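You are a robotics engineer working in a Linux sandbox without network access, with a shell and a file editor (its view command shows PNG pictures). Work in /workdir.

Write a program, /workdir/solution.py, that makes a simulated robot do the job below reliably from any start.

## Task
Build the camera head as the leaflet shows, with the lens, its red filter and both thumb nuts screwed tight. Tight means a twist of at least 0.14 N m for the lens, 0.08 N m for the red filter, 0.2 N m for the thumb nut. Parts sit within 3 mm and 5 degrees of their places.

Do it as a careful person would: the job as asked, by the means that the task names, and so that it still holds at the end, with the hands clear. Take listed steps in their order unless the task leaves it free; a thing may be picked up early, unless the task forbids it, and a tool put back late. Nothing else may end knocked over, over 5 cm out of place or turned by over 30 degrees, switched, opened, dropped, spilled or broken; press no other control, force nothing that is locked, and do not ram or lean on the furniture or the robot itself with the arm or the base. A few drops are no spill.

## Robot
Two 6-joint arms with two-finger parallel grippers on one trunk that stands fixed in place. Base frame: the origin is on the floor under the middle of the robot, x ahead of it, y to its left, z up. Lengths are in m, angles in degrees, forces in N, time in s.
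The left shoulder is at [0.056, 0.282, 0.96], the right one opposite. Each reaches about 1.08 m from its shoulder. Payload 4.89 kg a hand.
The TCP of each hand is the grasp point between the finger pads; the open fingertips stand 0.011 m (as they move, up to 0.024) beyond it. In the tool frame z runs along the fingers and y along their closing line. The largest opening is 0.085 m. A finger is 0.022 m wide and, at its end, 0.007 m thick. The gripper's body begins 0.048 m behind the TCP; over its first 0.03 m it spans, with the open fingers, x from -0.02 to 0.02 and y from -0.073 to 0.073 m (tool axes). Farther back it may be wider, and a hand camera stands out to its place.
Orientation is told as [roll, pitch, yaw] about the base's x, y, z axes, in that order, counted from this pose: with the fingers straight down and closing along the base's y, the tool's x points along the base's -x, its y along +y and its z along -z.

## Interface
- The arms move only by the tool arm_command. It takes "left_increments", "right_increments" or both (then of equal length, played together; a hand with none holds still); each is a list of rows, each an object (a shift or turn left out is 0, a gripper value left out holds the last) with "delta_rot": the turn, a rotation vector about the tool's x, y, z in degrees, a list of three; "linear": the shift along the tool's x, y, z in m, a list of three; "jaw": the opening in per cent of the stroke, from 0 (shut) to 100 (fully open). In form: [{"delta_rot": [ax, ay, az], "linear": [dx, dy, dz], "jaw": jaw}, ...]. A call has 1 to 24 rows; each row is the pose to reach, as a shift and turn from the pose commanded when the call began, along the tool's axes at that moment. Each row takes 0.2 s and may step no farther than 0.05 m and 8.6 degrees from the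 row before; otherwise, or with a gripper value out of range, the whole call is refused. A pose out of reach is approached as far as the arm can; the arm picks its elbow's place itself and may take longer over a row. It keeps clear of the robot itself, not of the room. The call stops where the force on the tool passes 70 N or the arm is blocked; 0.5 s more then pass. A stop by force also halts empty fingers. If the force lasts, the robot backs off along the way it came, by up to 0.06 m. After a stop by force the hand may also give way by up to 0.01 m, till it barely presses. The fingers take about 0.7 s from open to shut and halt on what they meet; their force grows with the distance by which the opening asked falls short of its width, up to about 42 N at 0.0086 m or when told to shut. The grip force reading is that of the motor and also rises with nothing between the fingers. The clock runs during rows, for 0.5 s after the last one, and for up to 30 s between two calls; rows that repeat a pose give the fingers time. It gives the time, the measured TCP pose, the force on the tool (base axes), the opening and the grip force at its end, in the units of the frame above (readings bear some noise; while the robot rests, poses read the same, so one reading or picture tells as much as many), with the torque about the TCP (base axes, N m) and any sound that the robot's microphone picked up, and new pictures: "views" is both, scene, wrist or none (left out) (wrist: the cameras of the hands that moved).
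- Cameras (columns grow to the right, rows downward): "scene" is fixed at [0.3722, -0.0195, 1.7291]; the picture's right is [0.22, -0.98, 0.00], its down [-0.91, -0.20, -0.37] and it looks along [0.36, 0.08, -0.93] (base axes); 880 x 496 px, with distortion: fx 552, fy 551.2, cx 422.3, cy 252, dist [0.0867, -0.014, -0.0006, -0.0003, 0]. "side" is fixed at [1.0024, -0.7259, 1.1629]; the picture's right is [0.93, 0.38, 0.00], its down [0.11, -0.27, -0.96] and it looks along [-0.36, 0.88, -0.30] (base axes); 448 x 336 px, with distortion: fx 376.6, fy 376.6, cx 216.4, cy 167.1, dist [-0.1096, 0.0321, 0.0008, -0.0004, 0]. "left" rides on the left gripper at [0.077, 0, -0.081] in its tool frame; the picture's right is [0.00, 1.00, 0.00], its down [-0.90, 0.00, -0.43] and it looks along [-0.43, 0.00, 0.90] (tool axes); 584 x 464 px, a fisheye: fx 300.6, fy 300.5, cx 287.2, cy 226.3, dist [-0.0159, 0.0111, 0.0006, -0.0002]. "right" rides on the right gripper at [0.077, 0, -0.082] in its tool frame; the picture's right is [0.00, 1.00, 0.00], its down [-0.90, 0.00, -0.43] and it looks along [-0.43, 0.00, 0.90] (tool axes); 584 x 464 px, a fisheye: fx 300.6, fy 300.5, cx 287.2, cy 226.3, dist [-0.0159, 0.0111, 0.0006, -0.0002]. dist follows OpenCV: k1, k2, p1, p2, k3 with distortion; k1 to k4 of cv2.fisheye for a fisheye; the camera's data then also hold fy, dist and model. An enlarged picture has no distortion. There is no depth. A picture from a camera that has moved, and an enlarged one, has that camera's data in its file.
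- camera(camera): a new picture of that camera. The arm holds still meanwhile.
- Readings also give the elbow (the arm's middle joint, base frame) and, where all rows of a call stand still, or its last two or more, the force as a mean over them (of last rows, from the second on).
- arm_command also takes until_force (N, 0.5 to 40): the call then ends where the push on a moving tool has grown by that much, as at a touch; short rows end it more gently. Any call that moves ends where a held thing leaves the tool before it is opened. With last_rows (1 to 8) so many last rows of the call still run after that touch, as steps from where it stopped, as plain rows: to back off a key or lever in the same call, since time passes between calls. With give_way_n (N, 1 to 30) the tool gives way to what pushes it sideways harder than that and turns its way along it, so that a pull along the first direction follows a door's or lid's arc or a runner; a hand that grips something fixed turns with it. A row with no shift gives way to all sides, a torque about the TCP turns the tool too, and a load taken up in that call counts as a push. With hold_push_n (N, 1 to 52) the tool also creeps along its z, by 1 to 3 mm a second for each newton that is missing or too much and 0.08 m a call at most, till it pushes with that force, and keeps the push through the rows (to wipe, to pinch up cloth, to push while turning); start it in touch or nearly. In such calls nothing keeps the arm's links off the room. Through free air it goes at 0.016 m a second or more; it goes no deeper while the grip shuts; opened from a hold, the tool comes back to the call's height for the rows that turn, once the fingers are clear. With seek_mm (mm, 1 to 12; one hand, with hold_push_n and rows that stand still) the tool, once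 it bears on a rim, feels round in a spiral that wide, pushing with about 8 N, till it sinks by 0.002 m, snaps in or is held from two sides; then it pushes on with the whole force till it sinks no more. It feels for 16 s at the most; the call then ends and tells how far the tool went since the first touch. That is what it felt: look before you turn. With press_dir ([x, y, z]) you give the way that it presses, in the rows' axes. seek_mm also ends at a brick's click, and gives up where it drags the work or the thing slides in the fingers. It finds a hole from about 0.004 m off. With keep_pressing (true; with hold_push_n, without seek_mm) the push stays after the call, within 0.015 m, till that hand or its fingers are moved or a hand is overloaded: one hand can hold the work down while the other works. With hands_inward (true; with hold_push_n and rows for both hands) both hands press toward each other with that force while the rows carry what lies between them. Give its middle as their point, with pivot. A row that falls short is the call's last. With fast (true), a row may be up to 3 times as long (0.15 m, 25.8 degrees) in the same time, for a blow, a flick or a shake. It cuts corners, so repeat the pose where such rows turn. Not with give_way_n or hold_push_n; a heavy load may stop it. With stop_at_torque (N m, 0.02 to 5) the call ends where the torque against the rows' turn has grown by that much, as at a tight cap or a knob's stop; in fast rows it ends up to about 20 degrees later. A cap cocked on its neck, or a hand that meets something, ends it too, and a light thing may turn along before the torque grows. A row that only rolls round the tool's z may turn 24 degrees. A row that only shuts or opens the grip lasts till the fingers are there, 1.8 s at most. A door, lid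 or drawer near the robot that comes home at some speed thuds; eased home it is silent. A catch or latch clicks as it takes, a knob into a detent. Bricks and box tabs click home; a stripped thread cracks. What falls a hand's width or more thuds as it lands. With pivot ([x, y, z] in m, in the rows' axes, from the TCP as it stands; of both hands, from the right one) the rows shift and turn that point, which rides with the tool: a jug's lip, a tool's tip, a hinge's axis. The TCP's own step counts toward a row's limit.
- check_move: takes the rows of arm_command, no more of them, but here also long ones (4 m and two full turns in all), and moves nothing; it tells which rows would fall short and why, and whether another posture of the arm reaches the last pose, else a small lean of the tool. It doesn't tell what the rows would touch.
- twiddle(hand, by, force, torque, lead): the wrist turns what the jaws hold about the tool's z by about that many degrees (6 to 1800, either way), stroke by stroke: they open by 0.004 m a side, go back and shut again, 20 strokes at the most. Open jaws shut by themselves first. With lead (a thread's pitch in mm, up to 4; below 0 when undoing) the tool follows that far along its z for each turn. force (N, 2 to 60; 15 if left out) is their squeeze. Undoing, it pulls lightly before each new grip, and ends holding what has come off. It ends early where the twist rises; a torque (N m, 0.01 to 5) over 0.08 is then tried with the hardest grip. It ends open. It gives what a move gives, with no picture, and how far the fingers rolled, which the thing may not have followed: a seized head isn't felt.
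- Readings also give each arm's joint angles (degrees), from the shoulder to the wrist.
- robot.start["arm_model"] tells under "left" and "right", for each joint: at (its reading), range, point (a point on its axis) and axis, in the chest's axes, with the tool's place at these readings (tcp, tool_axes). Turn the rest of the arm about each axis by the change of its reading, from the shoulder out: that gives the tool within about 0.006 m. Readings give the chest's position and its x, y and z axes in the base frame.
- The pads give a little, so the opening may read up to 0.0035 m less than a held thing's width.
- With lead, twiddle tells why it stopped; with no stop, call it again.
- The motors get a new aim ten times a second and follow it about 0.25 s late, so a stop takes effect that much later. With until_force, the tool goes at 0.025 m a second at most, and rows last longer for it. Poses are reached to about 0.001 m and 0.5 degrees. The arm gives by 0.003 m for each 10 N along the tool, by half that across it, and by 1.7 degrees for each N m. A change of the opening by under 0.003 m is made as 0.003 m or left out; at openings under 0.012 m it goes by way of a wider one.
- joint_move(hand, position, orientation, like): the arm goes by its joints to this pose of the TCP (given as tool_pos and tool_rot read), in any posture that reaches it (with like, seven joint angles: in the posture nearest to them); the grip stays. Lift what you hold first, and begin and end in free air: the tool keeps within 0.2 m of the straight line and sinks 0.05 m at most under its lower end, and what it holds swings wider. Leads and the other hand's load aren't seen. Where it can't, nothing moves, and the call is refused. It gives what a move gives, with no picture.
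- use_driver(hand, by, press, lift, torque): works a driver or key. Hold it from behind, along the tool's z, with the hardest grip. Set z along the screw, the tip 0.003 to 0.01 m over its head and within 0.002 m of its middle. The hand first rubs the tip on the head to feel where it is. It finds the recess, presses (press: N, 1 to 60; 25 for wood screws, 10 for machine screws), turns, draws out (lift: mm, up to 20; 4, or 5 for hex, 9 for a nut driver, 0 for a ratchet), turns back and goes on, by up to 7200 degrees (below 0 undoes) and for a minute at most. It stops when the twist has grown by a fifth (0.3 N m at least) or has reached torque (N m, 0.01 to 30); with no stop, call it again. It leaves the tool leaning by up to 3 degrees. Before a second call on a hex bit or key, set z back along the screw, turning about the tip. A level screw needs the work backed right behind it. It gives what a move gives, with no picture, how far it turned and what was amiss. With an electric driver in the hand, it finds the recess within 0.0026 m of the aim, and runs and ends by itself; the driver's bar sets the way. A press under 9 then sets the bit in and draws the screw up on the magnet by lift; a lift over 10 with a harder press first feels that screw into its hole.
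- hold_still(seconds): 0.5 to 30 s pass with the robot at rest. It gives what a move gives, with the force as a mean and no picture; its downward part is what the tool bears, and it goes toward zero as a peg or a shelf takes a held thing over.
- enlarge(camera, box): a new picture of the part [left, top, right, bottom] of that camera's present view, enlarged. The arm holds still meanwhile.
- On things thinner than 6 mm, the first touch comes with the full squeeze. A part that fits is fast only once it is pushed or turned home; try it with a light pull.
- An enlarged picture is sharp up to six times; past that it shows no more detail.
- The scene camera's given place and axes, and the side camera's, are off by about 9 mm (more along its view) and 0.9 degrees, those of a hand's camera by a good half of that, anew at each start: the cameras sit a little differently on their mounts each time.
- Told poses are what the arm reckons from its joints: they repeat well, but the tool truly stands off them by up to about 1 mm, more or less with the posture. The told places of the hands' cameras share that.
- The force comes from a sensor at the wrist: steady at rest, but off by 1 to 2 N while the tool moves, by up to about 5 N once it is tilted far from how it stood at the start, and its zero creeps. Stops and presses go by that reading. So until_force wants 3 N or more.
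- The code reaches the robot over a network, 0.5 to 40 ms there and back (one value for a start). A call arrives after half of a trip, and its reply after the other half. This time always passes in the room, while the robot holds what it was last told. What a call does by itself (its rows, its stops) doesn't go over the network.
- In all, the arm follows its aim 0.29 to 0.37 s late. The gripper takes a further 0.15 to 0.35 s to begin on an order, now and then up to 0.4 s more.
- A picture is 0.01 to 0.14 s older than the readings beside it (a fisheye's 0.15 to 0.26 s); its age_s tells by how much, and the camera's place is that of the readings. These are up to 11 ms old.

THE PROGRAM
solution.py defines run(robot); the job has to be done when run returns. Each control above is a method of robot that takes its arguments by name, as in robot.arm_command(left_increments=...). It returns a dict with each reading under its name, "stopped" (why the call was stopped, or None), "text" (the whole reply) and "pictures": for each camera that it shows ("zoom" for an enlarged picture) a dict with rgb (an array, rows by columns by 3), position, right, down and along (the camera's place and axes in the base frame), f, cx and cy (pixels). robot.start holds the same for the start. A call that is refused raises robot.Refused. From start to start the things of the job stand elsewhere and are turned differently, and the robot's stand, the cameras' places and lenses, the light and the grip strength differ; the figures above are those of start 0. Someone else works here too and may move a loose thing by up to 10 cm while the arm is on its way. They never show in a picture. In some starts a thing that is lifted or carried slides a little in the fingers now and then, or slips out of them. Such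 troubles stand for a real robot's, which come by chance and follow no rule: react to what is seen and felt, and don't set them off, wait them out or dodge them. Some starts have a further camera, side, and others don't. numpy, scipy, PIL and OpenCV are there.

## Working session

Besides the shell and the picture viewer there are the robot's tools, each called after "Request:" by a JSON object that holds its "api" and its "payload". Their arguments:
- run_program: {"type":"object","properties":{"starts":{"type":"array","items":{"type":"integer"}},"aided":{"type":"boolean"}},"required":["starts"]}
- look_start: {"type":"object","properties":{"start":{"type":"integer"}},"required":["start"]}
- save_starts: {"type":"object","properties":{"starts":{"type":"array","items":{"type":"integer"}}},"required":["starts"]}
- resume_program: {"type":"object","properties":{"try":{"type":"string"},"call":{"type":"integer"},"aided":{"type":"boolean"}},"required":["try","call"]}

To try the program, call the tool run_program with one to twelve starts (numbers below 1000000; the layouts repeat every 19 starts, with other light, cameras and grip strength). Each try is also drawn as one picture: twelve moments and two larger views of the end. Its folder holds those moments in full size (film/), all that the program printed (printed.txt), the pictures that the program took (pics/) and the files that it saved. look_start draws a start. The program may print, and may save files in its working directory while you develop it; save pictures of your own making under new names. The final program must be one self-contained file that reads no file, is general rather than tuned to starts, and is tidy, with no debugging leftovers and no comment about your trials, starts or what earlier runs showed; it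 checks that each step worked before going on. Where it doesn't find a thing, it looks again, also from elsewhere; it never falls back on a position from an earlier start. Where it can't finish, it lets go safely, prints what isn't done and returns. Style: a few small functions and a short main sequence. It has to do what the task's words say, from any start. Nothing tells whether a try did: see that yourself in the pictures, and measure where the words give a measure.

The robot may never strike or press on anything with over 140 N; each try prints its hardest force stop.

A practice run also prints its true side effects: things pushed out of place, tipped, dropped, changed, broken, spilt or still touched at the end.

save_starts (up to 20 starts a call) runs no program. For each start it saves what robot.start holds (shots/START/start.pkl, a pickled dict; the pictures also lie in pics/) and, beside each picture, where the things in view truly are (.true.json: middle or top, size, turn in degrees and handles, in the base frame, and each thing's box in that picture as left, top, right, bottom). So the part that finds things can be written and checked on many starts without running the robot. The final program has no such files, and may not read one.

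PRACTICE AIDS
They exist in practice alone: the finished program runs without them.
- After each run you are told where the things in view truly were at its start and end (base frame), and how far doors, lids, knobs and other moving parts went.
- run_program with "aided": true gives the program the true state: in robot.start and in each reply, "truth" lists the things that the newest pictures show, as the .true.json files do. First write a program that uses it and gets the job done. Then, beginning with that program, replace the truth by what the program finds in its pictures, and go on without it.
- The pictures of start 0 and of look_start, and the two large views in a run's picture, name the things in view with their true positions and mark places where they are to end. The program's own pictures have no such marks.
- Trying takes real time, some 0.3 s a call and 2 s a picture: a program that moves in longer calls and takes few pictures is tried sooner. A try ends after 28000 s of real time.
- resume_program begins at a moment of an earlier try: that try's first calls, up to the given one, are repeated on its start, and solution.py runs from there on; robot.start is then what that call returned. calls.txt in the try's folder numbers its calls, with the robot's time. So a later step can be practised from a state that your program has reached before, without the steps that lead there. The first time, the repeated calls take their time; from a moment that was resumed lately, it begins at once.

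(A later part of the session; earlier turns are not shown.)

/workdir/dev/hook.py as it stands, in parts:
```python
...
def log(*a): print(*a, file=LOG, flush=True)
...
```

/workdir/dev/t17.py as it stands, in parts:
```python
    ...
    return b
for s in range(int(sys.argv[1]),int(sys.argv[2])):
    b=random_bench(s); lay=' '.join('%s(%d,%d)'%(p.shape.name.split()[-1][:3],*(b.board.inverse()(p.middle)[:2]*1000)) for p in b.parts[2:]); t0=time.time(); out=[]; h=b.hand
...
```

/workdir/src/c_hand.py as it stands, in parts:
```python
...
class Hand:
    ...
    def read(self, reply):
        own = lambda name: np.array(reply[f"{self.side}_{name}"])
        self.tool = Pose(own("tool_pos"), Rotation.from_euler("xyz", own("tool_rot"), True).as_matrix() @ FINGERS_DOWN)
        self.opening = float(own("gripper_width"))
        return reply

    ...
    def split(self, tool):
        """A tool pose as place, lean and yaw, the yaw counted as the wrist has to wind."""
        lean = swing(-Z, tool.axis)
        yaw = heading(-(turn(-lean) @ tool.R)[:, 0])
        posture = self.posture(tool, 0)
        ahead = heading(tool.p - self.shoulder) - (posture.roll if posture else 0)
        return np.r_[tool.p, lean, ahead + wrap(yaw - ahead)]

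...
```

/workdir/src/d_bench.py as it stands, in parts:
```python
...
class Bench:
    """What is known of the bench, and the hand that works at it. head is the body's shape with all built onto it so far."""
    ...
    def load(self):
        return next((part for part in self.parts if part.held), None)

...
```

```bash
cd /workdir && cat > dev/t18.py <<'EOF'
import sys
src=open('/workdir/dev/t17.py').read()
src=src.replace("for s in range(int(sys.argv[1]),int(sys.argv[2])):","""_route=Bench.route
def route(self,a,g):
    try: return _route(self,a,g)
    except Failed:
        cl=self.clearance; log=[]
        def spy(tools,*x,**k):
            r=cl(tools,*x,**k); log.append(round(r*1000,1)); return r
        self.clearance=spy
        try: _route(self,a,g)
        except Failed: pass
        del self.clearance
        print('ROUTE',self.hand.split(a),self.hand.split(g),'load',self.load and self.load.shape.name,self.hand.opening,[float(x) for x in log]); raise
Bench.route=route
for s in map(int,sys.argv[1:]):""")
exec(src)
EOF
python3 dev/t18.py 135 292 294 313 | cut -c1-700
```

```text
ROUTE [ 0.91 -0.13  0.82  0.   -0.    0.    6.53] [ 0.85 -0.11  0.92  0.   -0.    0.   60.21] load thumb nut 0.025 [24.5, 27.0, 0.8, -2.0, 10.4, -1000.0, -1000.0, -1000.0, -1000.0, -12.5, -7.5, 1.1, 17.0, 20.4, 22.1, -1000.0, -16.6, -17.9, -2.7, 2.6, 6.8, 13.3, 17.1, -16.6, -15.1, -14.5, -6.7, -1.4, 1.5, 3.1]
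135 175s cpu 3 0/32 | 0/-100 | sweep8 | lens(90) [lean20 t70 r79 g14 a0]>(0,-11)r35 r-24 c7.7 | filt(0) r-14 c8.4 | spac(0) r72 c8.4 | spac(0) r79 c8.4 | ligh(0) [lean10 t10 r49 g7 a0]>(-18,-11)r7 r55 c24.7 | nut(0) FAIL no clear way for the arm | nut(0) r-60 c5.4 lig(249,1) len(-95,147) fil(-114,-85) nut(122,64) nut(85,-58) right [ 0.77 -0.1   0.75]
ROUTE [ 0.81  0.05  0.88 10.   -0.    0.   90.  ] [   0.81    0.03    0.82   -9.72    2.36    0.   -103.67] load None 0.039 [26.4, 8.7, -2.9, -0.3, -1000.0, -1000.0, -1000.0, -1000.0, -1000.0, -24.2, -19.4, -8.4, -3.1, 1.1, -1000.0, -1000.0, -25.5, -22.8, -15.1, -8.8, -7.5, -7.0, -2.9, -25.5, -24.2, -17.6, -15.4, -15.4, -8.4, -7.7]
292 172s cpu 8 0/43 | 0/-87 | sweep8 | lens(90) [lean0 t90 r17 g14 a0]>(-3,-12)r32 [lean50 t40 r16 g14 a0]>(-12,-8)r-2 r67 c26.2 | filt(0) r-82 c8.4 | spac(0) r73 c8.4 | spac(0) r72 c8.4 | ligh(0) r67 c24.7 | nut(0) r-86 c5.4 | nut(0) FAIL no clear way for the arm lig(131,34) len(-198,24) fil(110,-101) nut(-261,18) nut(25,119) right [ 0.71 -0.04  0.75]
ROUTE [  0.76   0.13   0.82  -9.46  -3.24   0.   108.91] [ 0.71 -0.11  0.82 -2.59  9.66  0.   15.  ] load thumb nut 0.025 [16.2, 45.0, -25.3, -20.1, -1000.0, -1000.0, -1000.0, -1000.0, -1000.0, -25.2, -20.0, -8.8, 2.1, 8.2, -1000.0, -1000.0, -25.0, -22.8, -8.8, -8.8, -4.6, 0.2, 4.1, -24.9, -23.3, -15.2, -11.8, -8.8, -8.6, -8.4]
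ROUTE [  0.76   0.13   0.82  -9.46  -3.24   0.   108.91] [ 0.58  0.01  0.88  5.   -8.66  0.   30.  ] load None 0.025 [16.2, 88.4, -15.7, -12.3, -1000.0, -1000.0, -1000.0, -1000.0, -1000.0, -19.0, -16.8, -6.0, 2.1, 8.2, -1000.0, -1000.0, -25.0, -20.7, -8.6, -6.4, -4.6, 0.2, 4.1, -24.9, -23.3, -15.2, -11.8, -7.6, -8.1, -5.5]
294 146s cpu 4 0/47 | 0/-84 | sweep8 | lens(90) [lean22 t70 r49 g14 a0]>(1,-9)r127 r-68 c26.2 | filt(0) r-8 c8.4 | spac(0) r77 c8.4 | spac(0) r75 c8.4 | ligh(0) r71 c24.7 | nut(0) [lean10 t10 r-76 g7 a0] FAIL no clear way for the arm | nut(0) FAIL no clear way for the arm lig(160,-51) len(-212,152) fil(-285,-27) nut(-32,117) nut(-80,-121) right [0.7  0.02 0.75]
ROUTE [  0.83   0.09   0.81  -4.24  -9.06   0.   -25.1 ] [ 0.5   0.07  0.81  5.   -8.66  0.   30.  ] load ring light 0.078 [24.6, 45.0, -19.8, -15.0, -3.5, -1000.0, -1000.0, -1000.0, -1000.0, -9.7, -16.8, -4.5, 19.4, 22.1, 23.1, -1000.0, -13.6, -15.6, -11.6, -2.8, 9.0, 15.2, 19.3, -22.6, -20.2, -15.5, -11.8, -10.0, -4.7, -0.4]
313 153s cpu 4 0/46 | 0/-85 | sweep8 | lens(90) [lean20 t70 r99 g14 a0]>(-2,-10)r89 r-39 c11.2 | filt(0) r-39 c8.4 | spac(0) r76 c8.4 | spac(0) r74 c8.4 | ligh(0) [lean9 t10 r52 g7 a0] FAIL no clear way for the arm | nut(0) r-43 c13.1 | nut(0) r-45 c13.6 lig(40,145) len(131,-63) fil(192,-23) nut(284,-79) nut(244,4) right [0.7  0.02 0.75]
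```

```bash
cd /workdir; ls; wc -l src/*.py; cat src/a_head.py src/c_hand.py
```

```text
dev
pics
runs
shots
solution.py
src
start0
   97 src/a_head.py
  126 src/b_shapes.py
  157 src/b_vision.py
  152 src/c_hand.py
  107 src/d_bench.py
  212 src/e_find.py
  177 src/f_handle.py
   91 src/g_build.py
   54 src/h_main.py
 1173 total
"""Builds the camera head: lens, red filter, two spacers, ring light, two thumb nuts."""
from collections import namedtuple
from contextlib import suppress
from copy import copy
from functools import cache
from itertools import product

import cv2
import numpy as np
from scipy.optimize import least_squares
from scipy.spatial.transform import Rotation

MM = 0.001
X, Y, Z = np.eye(3)
FINGERS_DOWN = np.diag([-1.0, 1.0, -1.0])


class Failed(Exception):
    """A step did not work."""


# ---------------------------------------------------------------- geometry

def unit(v):
    return v / (np.linalg.norm(v, axis=-1, keepdims=True) + 1e-12)


def norm(v):
    return np.linalg.norm(v, axis=-1)


def cross(a, b):
    return np.array([a[1] * b[2] - a[2] * b[1], a[2] * b[0] - a[0] * b[2], a[0] * b[1] - a[1] * b[0]])


def turn(vector):
    """Rotation matrix of a rotation vector in degrees."""
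    return cv2.Rodrigues(np.radians(np.asarray(vector, float)))[0]


def turn_of(matrix):
    return Rotation.from_matrix(matrix).as_rotvec(degrees=True)


def angle(a, b):
    return np.degrees(np.arctan2(norm(cross(a, b)), a @ b))


def swing(a, b):
    """The shortest rotation vector that takes direction a to b."""
    axis = cross(a, b)
    return unit(axis if norm(axis) > 1e-9 else cross(a, [0.6, 0.8, 0.1])) * angle(a, b)


def heading(v):
    return np.degrees(np.arctan2(v[1], v[0]))


def level(degrees):
    return turn(Z * degrees) @ X


def wrap(degrees):
    return (degrees + 180) % 360 - 180


class Pose(namedtuple("Pose", "p R")):
    """A rigid placing: origin p and axes R."""

    def __matmul__(self, other):
        return Pose(self.p + self.R @ other.p, self.R @ other.R)

    def __call__(self, points):
        return np.asarray(points) @ self.R.T + self.p

    def inverse(self):
        return Pose(-self.R.T @ self.p, self.R.T)

    def moved(self, shift):
        return Pose(self.p + shift, self.R)

    def nudged(self, step):
        """Shifted (mm) and turned (degrees) along its own axes."""
        return self @ Pose(step[:3] * MM, turn(step[3:]))

    @property
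    def axis(self):
        return self.R[:, 2]


def upright(place, yaw=0.0):
    return Pose(np.asarray(place, float), turn(Z * yaw))


def fingers_down(yaw):
    return turn(Z * yaw) @ FINGERS_DOWN



# ---------------------------------------------------------------- the arms

UPPER_ARM, FOREARM, WRIST_SIDE, WRIST_LINK, WRIST_TO_TCP = 0.425, 0.392, 0.134, 0.1, 0.242
STROKE = 0.085
CAMERA_MOUNT = Pose(np.array([0.077, 0, -0.0815]), turn(-Y * 25.5) @ turn(Z * 90))
Posture = namedtuple("Posture", "elbow knee bend wrist roll")


def fingertip(opening):
    """How far the fingertips stand beyond the TCP; they swing on an arc."""
    return np.sqrt(0.057 ** 2 - (opening / 2 - 0.005) ** 2) - 0.0326


@cache
def hand_balls(opening):
    """Balls (x, y, z, radius) in the tool's axes that cover fingers, gripper and camera."""
    tip, pad = fingertip(opening), opening / 2
    balls = [(x, side * (pad + y), tip - z, 0) for x in (-0.011, -0.004, 0.004, 0.011) for y in (0, 0.0075)
             for z in (0, 0.01, 0.02, 0.03) for side in (1, -1)]
    for side, share in product((1, -1), (0, 0.33, 0.67, 1)):
        balls.append((0, side * np.interp(share, (0, 1), (pad + 0.014, 0.056)), np.interp(share, (0, 1), (tip - 0.045, -0.08)), 0.017))
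    balls += [(0, 0, z, 0.044) for z in (-0.092, -0.12, -0.15, -0.18)]
    return np.array(balls + [(0.081, 0, -0.094, 0.032), (0.052, 0, -0.108, 0.016), (-0.045, 0, -0.088, 0.03)])


class Hand:
    def __init__(self, robot, side):
        self.robot, self.side = robot, side
        self.sign = 1 if side == "left" else -1
        self.shoulder = np.add(robot.start["arm_model"][side]["point"][0], robot.start["chest position"])
        self.fisheye = robot.start["pictures"][side]
        self.mount = CAMERA_MOUNT
        self.home = Pose(np.array([0.36, 0.53 * self.sign, 1.15]), FINGERS_DOWN)
        self.read(robot.start)

    def read(self, reply):
        own = lambda name: np.array(reply[f"{self.side}_{name}"])
        self.tool = Pose(own("tool_pos"), Rotation.from_euler("xyz", own("tool_rot"), True).as_matrix() @ FINGERS_DOWN)
        self.opening = float(own("gripper_width"))
        return reply

    def posture(self, tool, reserve=0.008):
        """Elbow, wrist points and wrist roll for a tool pose, or None out of reach."""
        wrist = tool.p - WRIST_TO_TCP * tool.axis
        ray = wrist - self.shoulder
        if norm(ray[:2]) < 0.2:
            return None
        across = level(heading(ray) + 90 + self.sign * np.degrees(np.arcsin(WRIST_SIDE / norm(ray[:2]))))
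        link = cross(tool.axis, across)
        bend = wrist - WRIST_LINK * unit(link)
        knee = bend + self.sign * WRIST_SIDE * across
        span = norm(knee - self.shoulder)
        roll = np.degrees(np.arctan2(link @ tool.R[:, 1], -link @ tool.R[:, 0]))
        fold = self.sign * across @ tool.axis
        if not (-0.95 < fold < 0.8 and 0.2 < span < UPPER_ARM + FOREARM - reserve and abs(roll) < 168):
            return None
        line = (knee - self.shoulder) / span
        along = (span ** 2 + UPPER_ARM ** 2 - FOREARM ** 2) / (2 * span)
        elbow = self.shoulder + along * line + np.sqrt(UPPER_ARM ** 2 - along ** 2) * cross(line, across)
        return Posture(elbow, knee, bend, wrist, roll)

    def balls(self, tool, opening):
        """Balls (x, y, z, radius) that cover hand and arm, or None out of reach."""
        posture = self.posture(tool)
        if posture is None:
            return None
        elbow, knee, bend, wrist, _ = posture
        arm = [wrist + 0.02 * tool.axis, wrist - 0.02 * tool.axis, bend, (bend + knee) / 2, *np.linspace(knee, elbow, 6),
               *np.linspace(elbow, self.shoulder, 5) + bend - knee]
        hand = hand_balls(round(opening, 3))
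        return np.c_[np.vstack([tool(hand[:, :3]), arm]), np.r_[hand[:, 3], [0.065] * len(arm)]]

    def split(self, tool):
        """A tool pose as place, lean and yaw, the yaw counted as the wrist has to wind."""
        lean = swing(-Z, tool.axis)
        yaw = heading(-(turn(-lean) @ tool.R)[:, 0])
        posture = self.posture(tool, 0)
        ahead = heading(tool.p - self.shoulder) - (posture.roll if posture else 0)
        return np.r_[tool.p, lean, ahead + wrap(yaw - ahead)]

    @staticmethod
    def path(a, b, step=0.04):
        """Tool poses between two split ones, eased in and out."""
        count = max(norm(b[:3] - a[:3]) / step, (norm(b[3:6] - a[3:6]) + abs(b[6] - a[6])) / 8)
        pace = np.minimum(np.arange(1, int(count) + 4), 2.0)
        pace = np.minimum(pace, pace[::-1])
        mixes = [a + (b - a) * share for share in np.cumsum(pace) / pace.sum()] if count > 1e-3 else [b]
        return [Pose(m[:3], turn(m[3:6]) @ fingers_down(m[6])) for m in mixes]

    def command(self, rows, **options):
        """Plays the rows; gives the reason if they were stopped."""
        stopped = self.read(self.robot.arm_command(**{f"{self.side}_increments": rows}, **options))["stopped"]
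        if stopped and "left the tool" in stopped:
            raise Failed("it slipped out of the fingers")
        return stopped

    def play(self, poses):
        for first in range(0, len(poses), 22):
            back = self.tool.inverse()
            steps = [back @ pose for pose in poses[first:first + 22]]
            rows = [{"linear": s.p.tolist(), "delta_rot": turn_of(s.R).tolist()} for s in steps]
            stopped = self.command(rows + rows[-1:] * 2)
            if stopped:
                raise Failed(stopped)

    def move(self, goal, step=0.04):
        self.play(self.path(self.split(self.tool), self.split(goal), step))

    def holds(self, shape):
        return -0.0045 < self.opening - shape.width < 0.002

    def rest(self):
        self.read(self.robot.hold_still(seconds=1))

    def twiddle(self, by, lead, torque):
        """Turns what is between the fingers; gives how far they rolled and whether the twist rose to torque."""
        reply = self.read(self.robot.twiddle(hand=self.side, by=by, force=15, lead=lead, torque=float(torque)))
        return abs(reply["fingers rolled"]), "twist" in (reply["stopped"] or "")

    def jaws(self, opening):
        self.command([{"jaw": float(np.clip(opening / STROKE, 0, 1) * 100)}])

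    def settle(self, goal, point=(0, 0, 0)):
        """Goes to the goal, most exactly with that point of the tool. The arm leaves out tiny steps, so it comes in by longer ones."""
        aside = goal.nudged(np.array([0, 0, -3, 0, 0, 1.5]))
        self.move(goal)
        for _ in range(4):
            if norm(turn_of(self.tool.R.T @ goal.R)) > 0.35:
                self.play([aside, aside, goal])
        for share in (1, 0.6, 0.5):
            miss = self.tool.R.T @ (goal(point) - self.tool(point))
            if norm(miss) > 0.3 * MM:
                self.command([{"linear": (share * miss - Z * back).tolist()} for back in (0.003, 0.003, 0, 0)])

    def feel(self, shift, force):
        """Goes slowly along shift; tells whether it touched something."""
        rows = min(int(norm(shift) / 0.005) + 1, 24)
        steps = [{"linear": (self.tool.R.T @ shift * (row + 1) / rows).tolist()} for row in range(rows)]
        return bool(self.command(steps, until_force=force))

    def look(self, point, radius):
        """An enlarged picture of what lies within radius of point."""
        seen = (self.tool @ self.mount).inverse()(point)
        focal, size = self.fisheye["f"], self.fisheye["rgb"].shape[1::-1]
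        pixel = [self.fisheye["cx"], self.fisheye["cy"]] + unit(seen[:2]) * np.radians(angle(seen, Z)) * focal
        half = focal * max(np.arctan(radius / norm(seen)), 0.165)
        pixel = np.clip(pixel, half / 2, np.array(size) - half / 2)
        box = np.clip([pixel - half, pixel + half], 0, size).astype(int).ravel().tolist()
        picture = self.robot.enlarge(camera=self.side, box=box)["pictures"]["zoom"]
        return View.of(picture, Pose(self.tool.p, camera_pose(picture).R @ CAMERA_MOUNT.R.T), self.mount)
```

```bash
cd /workdir; cat src/d_bench.py
```

```text
# ---------------------------------------------------------------- the bench and the way round it

def distance_to(things, points):
    return np.min([shape.distance(pose.inverse()(points)) for shape, pose in things], 0)


class Part:
    """A thing and its pose; held is its pose in the tool's axes while it is carried, pitch that of a thread it is on."""

    def __init__(self, shape, pose=None):
        self.shape, self.pose, self.held, self.pitch = shape, pose, None, 0

    @property
    def middle(self):
        return self.pose(self.shape.middle)


class Bench:
    """What is known of the bench, and the hand that works at it. head is the body's shape with all built onto it so far."""

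    def __init__(self, robot):
        self.robot, self.parts, self.head, self.used_spots = robot, [], BODY, []
        self.hand, self.idle = Hand(robot, "right"), Hand(robot, "left")
        self.board = self.body = self.leaflet = None

    @property
    def load(self):
        return next((part for part in self.parts if part.held), None)

    def things(self, spare=None):
        """Shapes and poses of all that stands on board and table, but for the spared part and the load."""
        parts = [(part.shape, part.pose) for part in self.parts if part.pose and part is not spare and not part.held]
        return [(PEGS, self.board), (self.head, self.body), (EASEL, self.leaflet)] + parts

    def room(self, balls, spare=None):
        """The least distance from the balls (x, y, z, radius) to anything."""
        idle = self.idle.balls(self.idle.home, STROKE)[-30:]
        to_idle = (norm(balls[:, None, :3] - idle[:, :3]) - idle[:, 3] - 0.025).min(1)
        to_things = distance_to([(BOARD, self.board), (SURROUNDINGS, self.board)] + self.things(spare), balls[:, :3])
        return (np.minimum(to_idle, to_things) - balls[:, 3]).min()

    def clearance(self, tools, opening=None, spare=None, laden=True):
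        """The least room that arm and load have at these tool poses; below zero out of reach."""
        balls = [self.hand.balls(tool, self.hand.opening if opening is None else opening) for tool in tools]
        if any(some is None for some in balls):
            return -1
        if laden and self.load:
            hull = self.load.held(self.load.shape.hull[::5])
            balls += [np.c_[tool(hull), np.zeros(len(hull))] for tool in tools]
        return self.room(np.vstack(balls), spare)

    def route(self, start, goal):
        """The lowest clear way between two tool poses, with room for a load to slide down in the fingers."""
        ends = [self.hand.split(tool) for tool in (start, goal)]
        wanted = min(0.026 if self.load else 0.015, self.clearance([start]), self.clearance([goal])) - 0.001
        hub = self.board([0, -0.1, 0])
        for ease, height in product((0, 0.15, 0.4, 1), (0, 0.08, 0.12, 0.16, 0.2, 0.25, 0.32)):
            vias = [np.r_[end[:2] + ease * (hub[:2] - end[:2]), max(end[2], hub[2] + height), end[3:6] * (1 - ease), end[6]]
                    for end in ends]
            stops = [ends[0], *vias, ends[1]]
            legs = [(a, b) for a, b in zip(stops, stops[1:]) if norm(a - b) > 1e-4]
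            if self.clearance([goal] + [tool for leg in legs for tool in self.hand.path(*leg, 0.012)]) > wanted:
                return [tool for leg in legs for tool in self.hand.path(*leg)]
        raise Failed("no clear way for the arm")

    def travel(self, goal):
        self.hand.play(self.route(self.hand.tool, goal))
        if norm(self.hand.tool.p - goal.p) > 0.003:
            self.hand.play(self.route(self.hand.tool, goal))

    def stations(self, point, distance, count, slant=10):
        """Clear tool poses that look at point from unlike sides, as near to slant (degrees from above) as may be."""
        options = []
        for azimuth, tilt in product(range(0, 360, 15), (0, 10, 20, 30, 40, 50)):
            R = turn(Z * azimuth) @ turn(-Y * tilt) @ FINGERS_DOWN
            ray = R @ turn(-Y * 10) @ Z
            tool = Pose(point - ray * distance - R @ CAMERA_MOUNT.p, R)
            posture = self.hand.posture(tool, 0.02)
            if posture:
                options.append((abs(tilt + 10 - slant) + abs(posture.roll) / 12, tool, ray))
        chosen = []
        for _, tool, ray in sorted(options, key=lambda option: option[0]):
            if len(chosen) < count and all(angle(ray, other) > 24 for _, other in chosen) and self.clearance([tool]) > 0.025:
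                chosen.append((tool, ray))
        return [tool for tool, _ in chosen]

    def easiest(self, tools, room=0.008, **options):
        """Of the tool poses that have room, the one that leans and winds the wrist least."""
        tools = [tool for tool in tools if self.clearance([tool], **options) > room]
        if not tools:
            raise Failed("the camera body is out of reach")
        return min(tools, key=lambda tool: angle(tool.axis, -Z) * 20 + abs(self.hand.posture(tool).roll))

    def above(self, place, yaws=(90, -90)):
        """A tool pose at that place on the body, fingers down at one of the yaws, leaning only if it must."""
        point = self.body(place)
        sideways = level(heading(point - self.hand.shoulder) - 90)
        return self.easiest(Pose(point, turn(sideways * lean) @ self.body.R @ fingers_down(yaw))
                            for lean in range(-30, 45, 5) for yaw in yaws)

    def views(self, point, radius, distance=0.2, count=2, slant=20):
        """Goes and looks at point from several sides."""
        for tool in self.stations(point, distance, count, slant):
            self.travel(tool)
            yield self.hand.look(point, radius)
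```

```bash
cd /workdir; cat src/f_handle.py src/g_build.py src/h_main.py
```

```text
# ---------------------------------------------------------------- picking up and setting down

APPROACH, LIFT, HOVER = 0.045, 0.045, STUD_TOP + 0.027
Grip = namedtuple("Grip", "tool opening straight")


def backed(tool, distance=APPROACH):
    return tool.moved(-tool.axis * distance)


def hold(shape, spin, tilt, aside, depth):
    """The tool's pose in the part's axes; with tilt and aside 0 and depth 1 it takes the part straight from its top."""
    R = fingers_down(spin) @ turn(Y * tilt)
    return Pose(Z * (shape.height - shape.grip / 2) - R @ [aside, 0, fingertip(shape.width) - depth * shape.grip / 2], R)


def can_retake(bench, part, pose):
    """Whether the part, were it at pose, could be taken from its top or, if it lies, at a slant to stand it up."""
    tools = (pose @ hold(part.shape, spin, 50 * (pose.axis[2] < 0.9), 0, 1) for spin in range(0, 360, 10))
    return any(bench.clearance([tool, backed(tool)], min(part.shape.width + 0.024, STROKE), part, False) > 2 * MM
               for tool in tools if angle(tool.axis, -Z) < 41 and bench.hand.posture(tool, 0.02))


def free_spots(bench, part):
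    """Places on the board with room round them and within easy reach, best first; those not used yet are preferred."""
    spots = bench.board([(x, y, 0) for x in np.arange(-0.26, 0.27, 0.02) for y in np.arange(-0.11, 0.12, 0.02)])
    room = distance_to(bench.things(part), spots + Z * 0.01) - part.shape.reach
    cost = 0.15 * norm(spots - bench.body.p) + 0.1 * norm(spots - bench.hand.shoulder) - np.minimum(room, 0.07)
    cost += sum(0.03 * (norm(spots - used) < 0.07) for used in bench.used_spots)
    chosen = []
    for spot in spots[np.argsort(cost)]:
        if len(chosen) < 5 and all(norm(spot - other) > 0.07 for other in chosen) and can_retake(bench, part, upright(spot)):
            chosen.append(spot)
    return chosen


def set_down_pose(bench, part, held, spots, tilts):
    """A tool pose that rests the part so held on a spot, its axis at one of the tilts, or None."""
    shape, opening = part.shape, min(part.shape.width + 0.014, STROKE)
    unspin = turn(Z * (90 - heading(held.R[1])))
    for tilt, spot in product(tilts, spots):
        R = turn(Y * tilt) @ unspin
        rest = Pose(-R @ shape.middle * [1, 1, 0] - Z * (shape.hull @ R[2]).min(), R)
        tools = [upright(spot, yaw) @ rest @ held.inverse() for yaw in range(0, 360, 15)]
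        tools = [tool for tool in tools if angle(tool.axis, -Z) < 75 and bench.hand.posture(tool, 0.02)]
        for tool in sorted(tools, key=lambda tool: abs(bench.hand.posture(tool).roll)):
            near = [tool, backed(tool, 0.02), backed(tool), tool.moved(Z * 0.02)]
            if (min(bench.clearance(near, width, part, False) for width in (shape.width, opening + 0.01)) > 1 * MM
                    and can_retake(bench, part, tool @ held)):
                return tool
    return None


def choose_grip(bench, part):
    """The best clear grip: straight from the top if that can be, else one with which to stand the part up elsewhere."""
    shape, options, spots = part.shape, [], free_spots(bench, part)
    ways = [(0, 1), (0, 0.6), (6 * MM, 1), (-6 * MM, 1), (6 * MM, 0.5), (-6 * MM, 0.5)]
    for spin, tilt in product(range(0, 360, 10), range(-180, 180, 10)):
        tool = part.pose @ hold(shape, spin, tilt, 0, 1)
        lean, posture = angle(tool.axis, -Z), bench.hand.posture(tool)
        if lean < 66 and posture:
            cost = (lean ** 2 + min(tilt ** 2, 6000)) / 60 + abs(posture.roll) / 15 + 60 * abs(tool.R[2, 1])
            cost += 40 * abs(np.sin(np.radians(spin))) * (shape is RING)
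            for way, (tier, gap) in product(ways, enumerate((0.024, 0.014, 0.007))):
                straight = tilt == 0 and way == ways[0]
                options.append((cost + 15 * tier + 12 * ways.index(way) - 150 * straight, spin, (tilt, *way), gap, straight))

    @cache
    def can_set_down(way, tilts):
        return set_down_pose(bench, part, hold(shape, 0, *way).inverse(), spots, tilts) is not None

    for tilts in ((0,), (90, -90)):
        for _, spin, way, gap, straight in sorted(options):
            tool, opening = part.pose @ hold(shape, spin, *way), min(shape.width + gap, STROKE)
            if (bench.clearance([tool], opening) > 1.2 * MM and bench.clearance([backed(tool, 0.02), backed(tool)], opening) > 1.2 * MM
                    and bench.clearance([tool, tool.moved(Z * LIFT)], shape.width, part) > 1.2 * MM
                    and (straight or can_set_down(way, tilts))):
                return Grip(tool, min(opening, shape.width + 0.014), straight)
    raise Failed(f"no clear grip on the {shape.name}")


def pick(bench, part, grip):
    hand, shape = bench.hand, part.shape
    hand.jaws(grip.opening)
    bench.travel(backed(grip.tool))
    view = hand.look(part.middle, shape.reach + 0.01)
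    pose = fit(shape, part.pose, [view], (0.5, 0.5, 0.1, 0, 0, 0.5 * (shape is RING)), (1, 0.7, 0.5, 0.35))
    if agreement(shape, pose, [view]) < 0.25:
        raise Failed(f"the {shape.name} has been moved")
    tool, part.pose = pose @ part.pose.inverse() @ grip.tool, pose
    hand.settle(backed(tool, shape.grip + 0.008))
    if hand.feel(tool.p - hand.tool.p, 6):
        hand.move(backed(tool))
        raise Failed(f"the fingers met something at the {shape.name}")
    hand.settle(tool)
    held = hand.tool.inverse() @ pose
    hand.jaws(0)
    if not hand.holds(shape):
        hand.jaws(grip.opening)
        hand.move(backed(tool))
        raise Failed(f"the grip on the {shape.name} missed")
    if part.pitch:
        unscrew(hand, part)
    part.held = shape.about(held(shape.middle) * [1, 0, 1], held.R @ turn(Z * (heading(held.R[1]) - 90) * (shape is not RING)))
    lift(bench, part)


def unscrew(hand, part):
    for _ in range(4):
        hand.twiddle(-1800, -part.pitch, 0.4)
        if hand.holds(part.shape):
            part.pitch = 0
            return
    raise Failed(f"the {part.shape.name} won't come off its thread")


def lift(bench, part):
    """Raises the held part straight up, clear of the studs if it is over the body."""
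    foot = bench.body.inverse()(bench.hand.tool(part.held.p))
    rise = max(HOVER - foot[2], 0) if (abs(foot[:2]) < (0.08, 0.045)).all() else LIFT
    bench.hand.move(bench.hand.tool.moved(Z * rise), 0.015)


def regard(bench, part):
    """Measures how the part sits in the fingers, where it may have slid."""
    hand, shape = bench.hand, part.shape
    view = hand.look(hand.tool(part.held(shape.middle)), shape.reach + 0.008)
    pinch = upright(Z * (shape.height - shape.grip / 2))
    guesses = ((view.carrier @ part.held @ pinch).moved(-Z * drop) @ Pose(np.zeros(3), turn(Y * tilt)) @ pinch.inverse()
               for drop in np.arange(-3 * MM, shape.grip, 3 * MM) for tilt in range(-28, 29, 7))
    score, pose = best_fit(shape, guesses, [view], (1, 0.3, 1, 0.3, 2, 2 * (shape is RING)))
    if score < 0.35:
        raise Failed(f"the {shape.name} doesn't show in the fingers")
    part.held = view.carrier.inverse() @ pose


def let_go(bench, part):
    hand = bench.hand
    part.pose, part.held = hand.tool @ part.held, None
    hand.jaws(part.shape.width + 0.014)
    hand.move(backed(hand.tool), 0.02)


def set_down(bench, part):
    """Rests the held part on a free spot, upright if the grip allows; tries another spot where it meets something."""
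    hand = bench.hand
    for last_try in (False, False, True):
        tool = set_down_pose(bench, part, part.held, free_spots(bench, part), (0, 90, -90))
        if not tool:
            break
        rest = tool @ part.held
        bench.used_spots.append(rest.p)
        bench.travel(tool.moved(Z * LIFT))
        with suppress(Failed):
            regard(bench, part)
        tool = rest @ part.held.inverse()
        if bench.clearance([tool], laden=False) > 0:
            hand.settle(tool.moved(Z * LIFT))
            hand.feel(-Z * (LIFT + 0.008), 4)
            if last_try or hand.tool.p[2] < tool.p[2] + 0.005:
                return let_go(bench, part)
            hand.move(tool.moved(Z * LIFT))
    raise Failed(f"no place to set the {part.shape.name} down")


def fetch(bench, part):
    """Ends with the part held straight from its top, by way of free spots where it lies awkwardly."""
    for _ in range(4):
        locate(bench, part)
        grip = choose_grip(bench, part)
        pick(bench, part, grip)
        if grip.straight:
            return
        set_down(bench, part)
    raise Failed(f"the {part.shape.name} won't stand upright")


# ---------------------------------------------------------------- putting it together

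def in_line(bench, part, seat, height, yaws):
    """The easiest tool pose that holds the part in line with its seat, its foot at that height."""
    place = np.r_[seat.place[:2], height]
    return bench.easiest((bench.body @ upright(place, yaw) @ part.held.inverse() for yaw in yaws), 2 * MM, laden=False)


def foot_height(bench, part):
    return bench.hand.tool(part.held.p)[2] - bench.body.p[2]


def present(bench, part, seat):
    """Holds the part over its seat and measures both from there."""
    for _ in range(3):
        bench.travel(in_line(bench, part, seat, HOVER, (90, -90)))
        if sight_body(bench, bench.head) < 0.01:
            break
    regard(bench, part)
    if angle(part.held.axis, -Z) > (2.5 if seat.pitch else 10) or seat.pitch and norm(part.held.p[:2]) > 1.2 * MM:
        raise Failed(f"the {part.shape.name} has slid in the fingers")


def insert(bench, part, seat):
    """Lowers the part until it rests in its seat or on its thread."""
    hand, yaws = bench.hand, (0, 180) if part.shape is RING else (90, -90)
    hand.move(in_line(bench, part, seat, HOVER, yaws))
    hand.settle(in_line(bench, part, seat, seat.entry + 0.004, yaws), part.held.p)
    for _ in range(6):
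        height = foot_height(bench, part)
        hand.feel(-Z * (height - seat.place[2] + 0.004), 4)
        if not hand.holds(part.shape):
            break
        if foot_height(bench, part) < (seat.entry - 0.3 * MM if seat.pitch else seat.place[2] + 2 * MM):
            return
        if foot_height(bench, part) > height - 1 * MM:
            hand.command([{}] * 4, hold_push_n=6, seek_mm=2)
    raise Failed(f"the {part.shape.name} doesn't go in")


def square_up(hand, place):
    """Sets the open hand straight down over the place again; turning off centre would drag the body along."""
    hand.settle(Pose(np.r_[place[:2], hand.tool.p[2]], turn(swing(hand.tool.axis, -Z)) @ hand.tool.R))


def screw(bench, part, seat):
    """Runs the part down its thread, then tightens it with as much margin over the least twist as the grip bears."""
    hand, turned, due = bench.hand, 0, bench.body @ upright(seat.place)
    part.pose, part.held, part.pitch = hand.tool @ part.held, None, seat.pitch
    for _ in range(int((seat.entry - seat.place[2]) / MM / seat.pitch) + 3):
        rolled, snug = hand.twiddle(360, seat.pitch, 0.1)
        turned += rolled
        if snug and turned < 540:
            raise Failed(f"the {part.shape.name} has jammed on its thread")
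        square_up(hand, due.p)
        if snug and any(hand.twiddle(22, seat.pitch, seat.twist + margin)[1] for margin in np.linspace(0.06, 0, 7)):
            part.pose = due
            return hand.move(backed(hand.tool), 0.02)
    raise Failed(f"the {part.shape.name} doesn't get tight")


def confirm(bench, seat):
    """Looks whether the part sits in its seat, from several sides if need be, and counts it to the head."""
    shape, head = seat.shape, bench.head.joined(seat.shape, seat.place)
    for yaw in (90, 45, 135):
        with suppress(Failed):
            bench.travel(bench.above(np.r_[seat.place[:2], HOVER + 0.03], (yaw, yaw - 180)))
            sight_body(bench, head)
            due = bench.body @ upright(seat.place)
            view = bench.hand.look(due(shape.middle), shape.reach + 0.01)
            score, pose = best_fit(shape, (due.moved(Z * rise * MM) for rise in (0, 2.5, 5)), [view], (0.2, 0.2, 2, 1, 1, 0.3))
            off = due.inverse() @ pose
            if score > 0.45 and norm(off.p[:2]) < 2 * MM and -4 * MM < off.p[2] < 2.5 * MM and norm(turn_of(off.R)) < 3:
                bench.head = head
                return
    raise Failed(f"the {shape.name} doesn't sit right")


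def install(bench, seat):
    part = next(part for part in bench.parts if part.shape is seat.shape)
    fetch(bench, part)
    present(bench, part, seat)
    insert(bench, part, seat)
    if seat.pitch:
        screw(bench, part, seat)
    else:
        let_go(bench, part)
    confirm(bench, seat)
    bench.parts.remove(part)


# ---------------------------------------------------------------- the job

def get_bearings(bench):
    find_bench(bench)
    calibrate(bench)
    survey(bench)


def recover(bench):
    """Frees the hand after a failed step. A part still held is set down; one that was lost is expected below the hand."""
    hand, part = bench.hand, bench.load
    hand.rest()
    if part and hand.holds(part.shape):
        lift(bench, part)
        return set_down(bench, part)
    if part:
        below = hand.tool(part.held(part.shape.middle))
        part.pose, part.held = upright([*below[:2], bench.board.p[2]]), None
    hand.jaws(hand.opening + 0.006)
    hand.move(hand.tool.moved(Z * max(BOARD_TOP + HOVER + 0.03 - hand.tool.p[2], 0.01)), 0.02)


def persist(bench, step, *details):
    """Does a step, starting it over where it fails; tells whether it was done."""
    for attempt in range(8):
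        try:
            if attempt:
                recover(bench)
            step(bench, *details)
            return True
        except (Failed, bench.robot.Refused, cv2.error, ValueError) as trouble:
            print(f"{step.__name__}: {trouble}")
    return False


def withdraw(bench):
    """Leaves the hand empty and clear of the work."""
    with suppress(Failed):
        recover(bench)
    if bench.load:
        bench.hand.feel(Z * (BOARD_TOP - bench.hand.tool.p[2]), 4)
        let_go(bench, bench.load)
    bench.travel(bench.hand.home)


def run(robot):
    bench, to_do = Bench(robot), list(SEATS)
    if persist(bench, get_bearings):
        while to_do and persist(bench, install, to_do[0]):
            to_do.pop(0)
        persist(bench, withdraw)
    print("Not fitted: " + ", ".join(seat.shape.name for seat in to_do) if to_do else "The camera head is built.")
```

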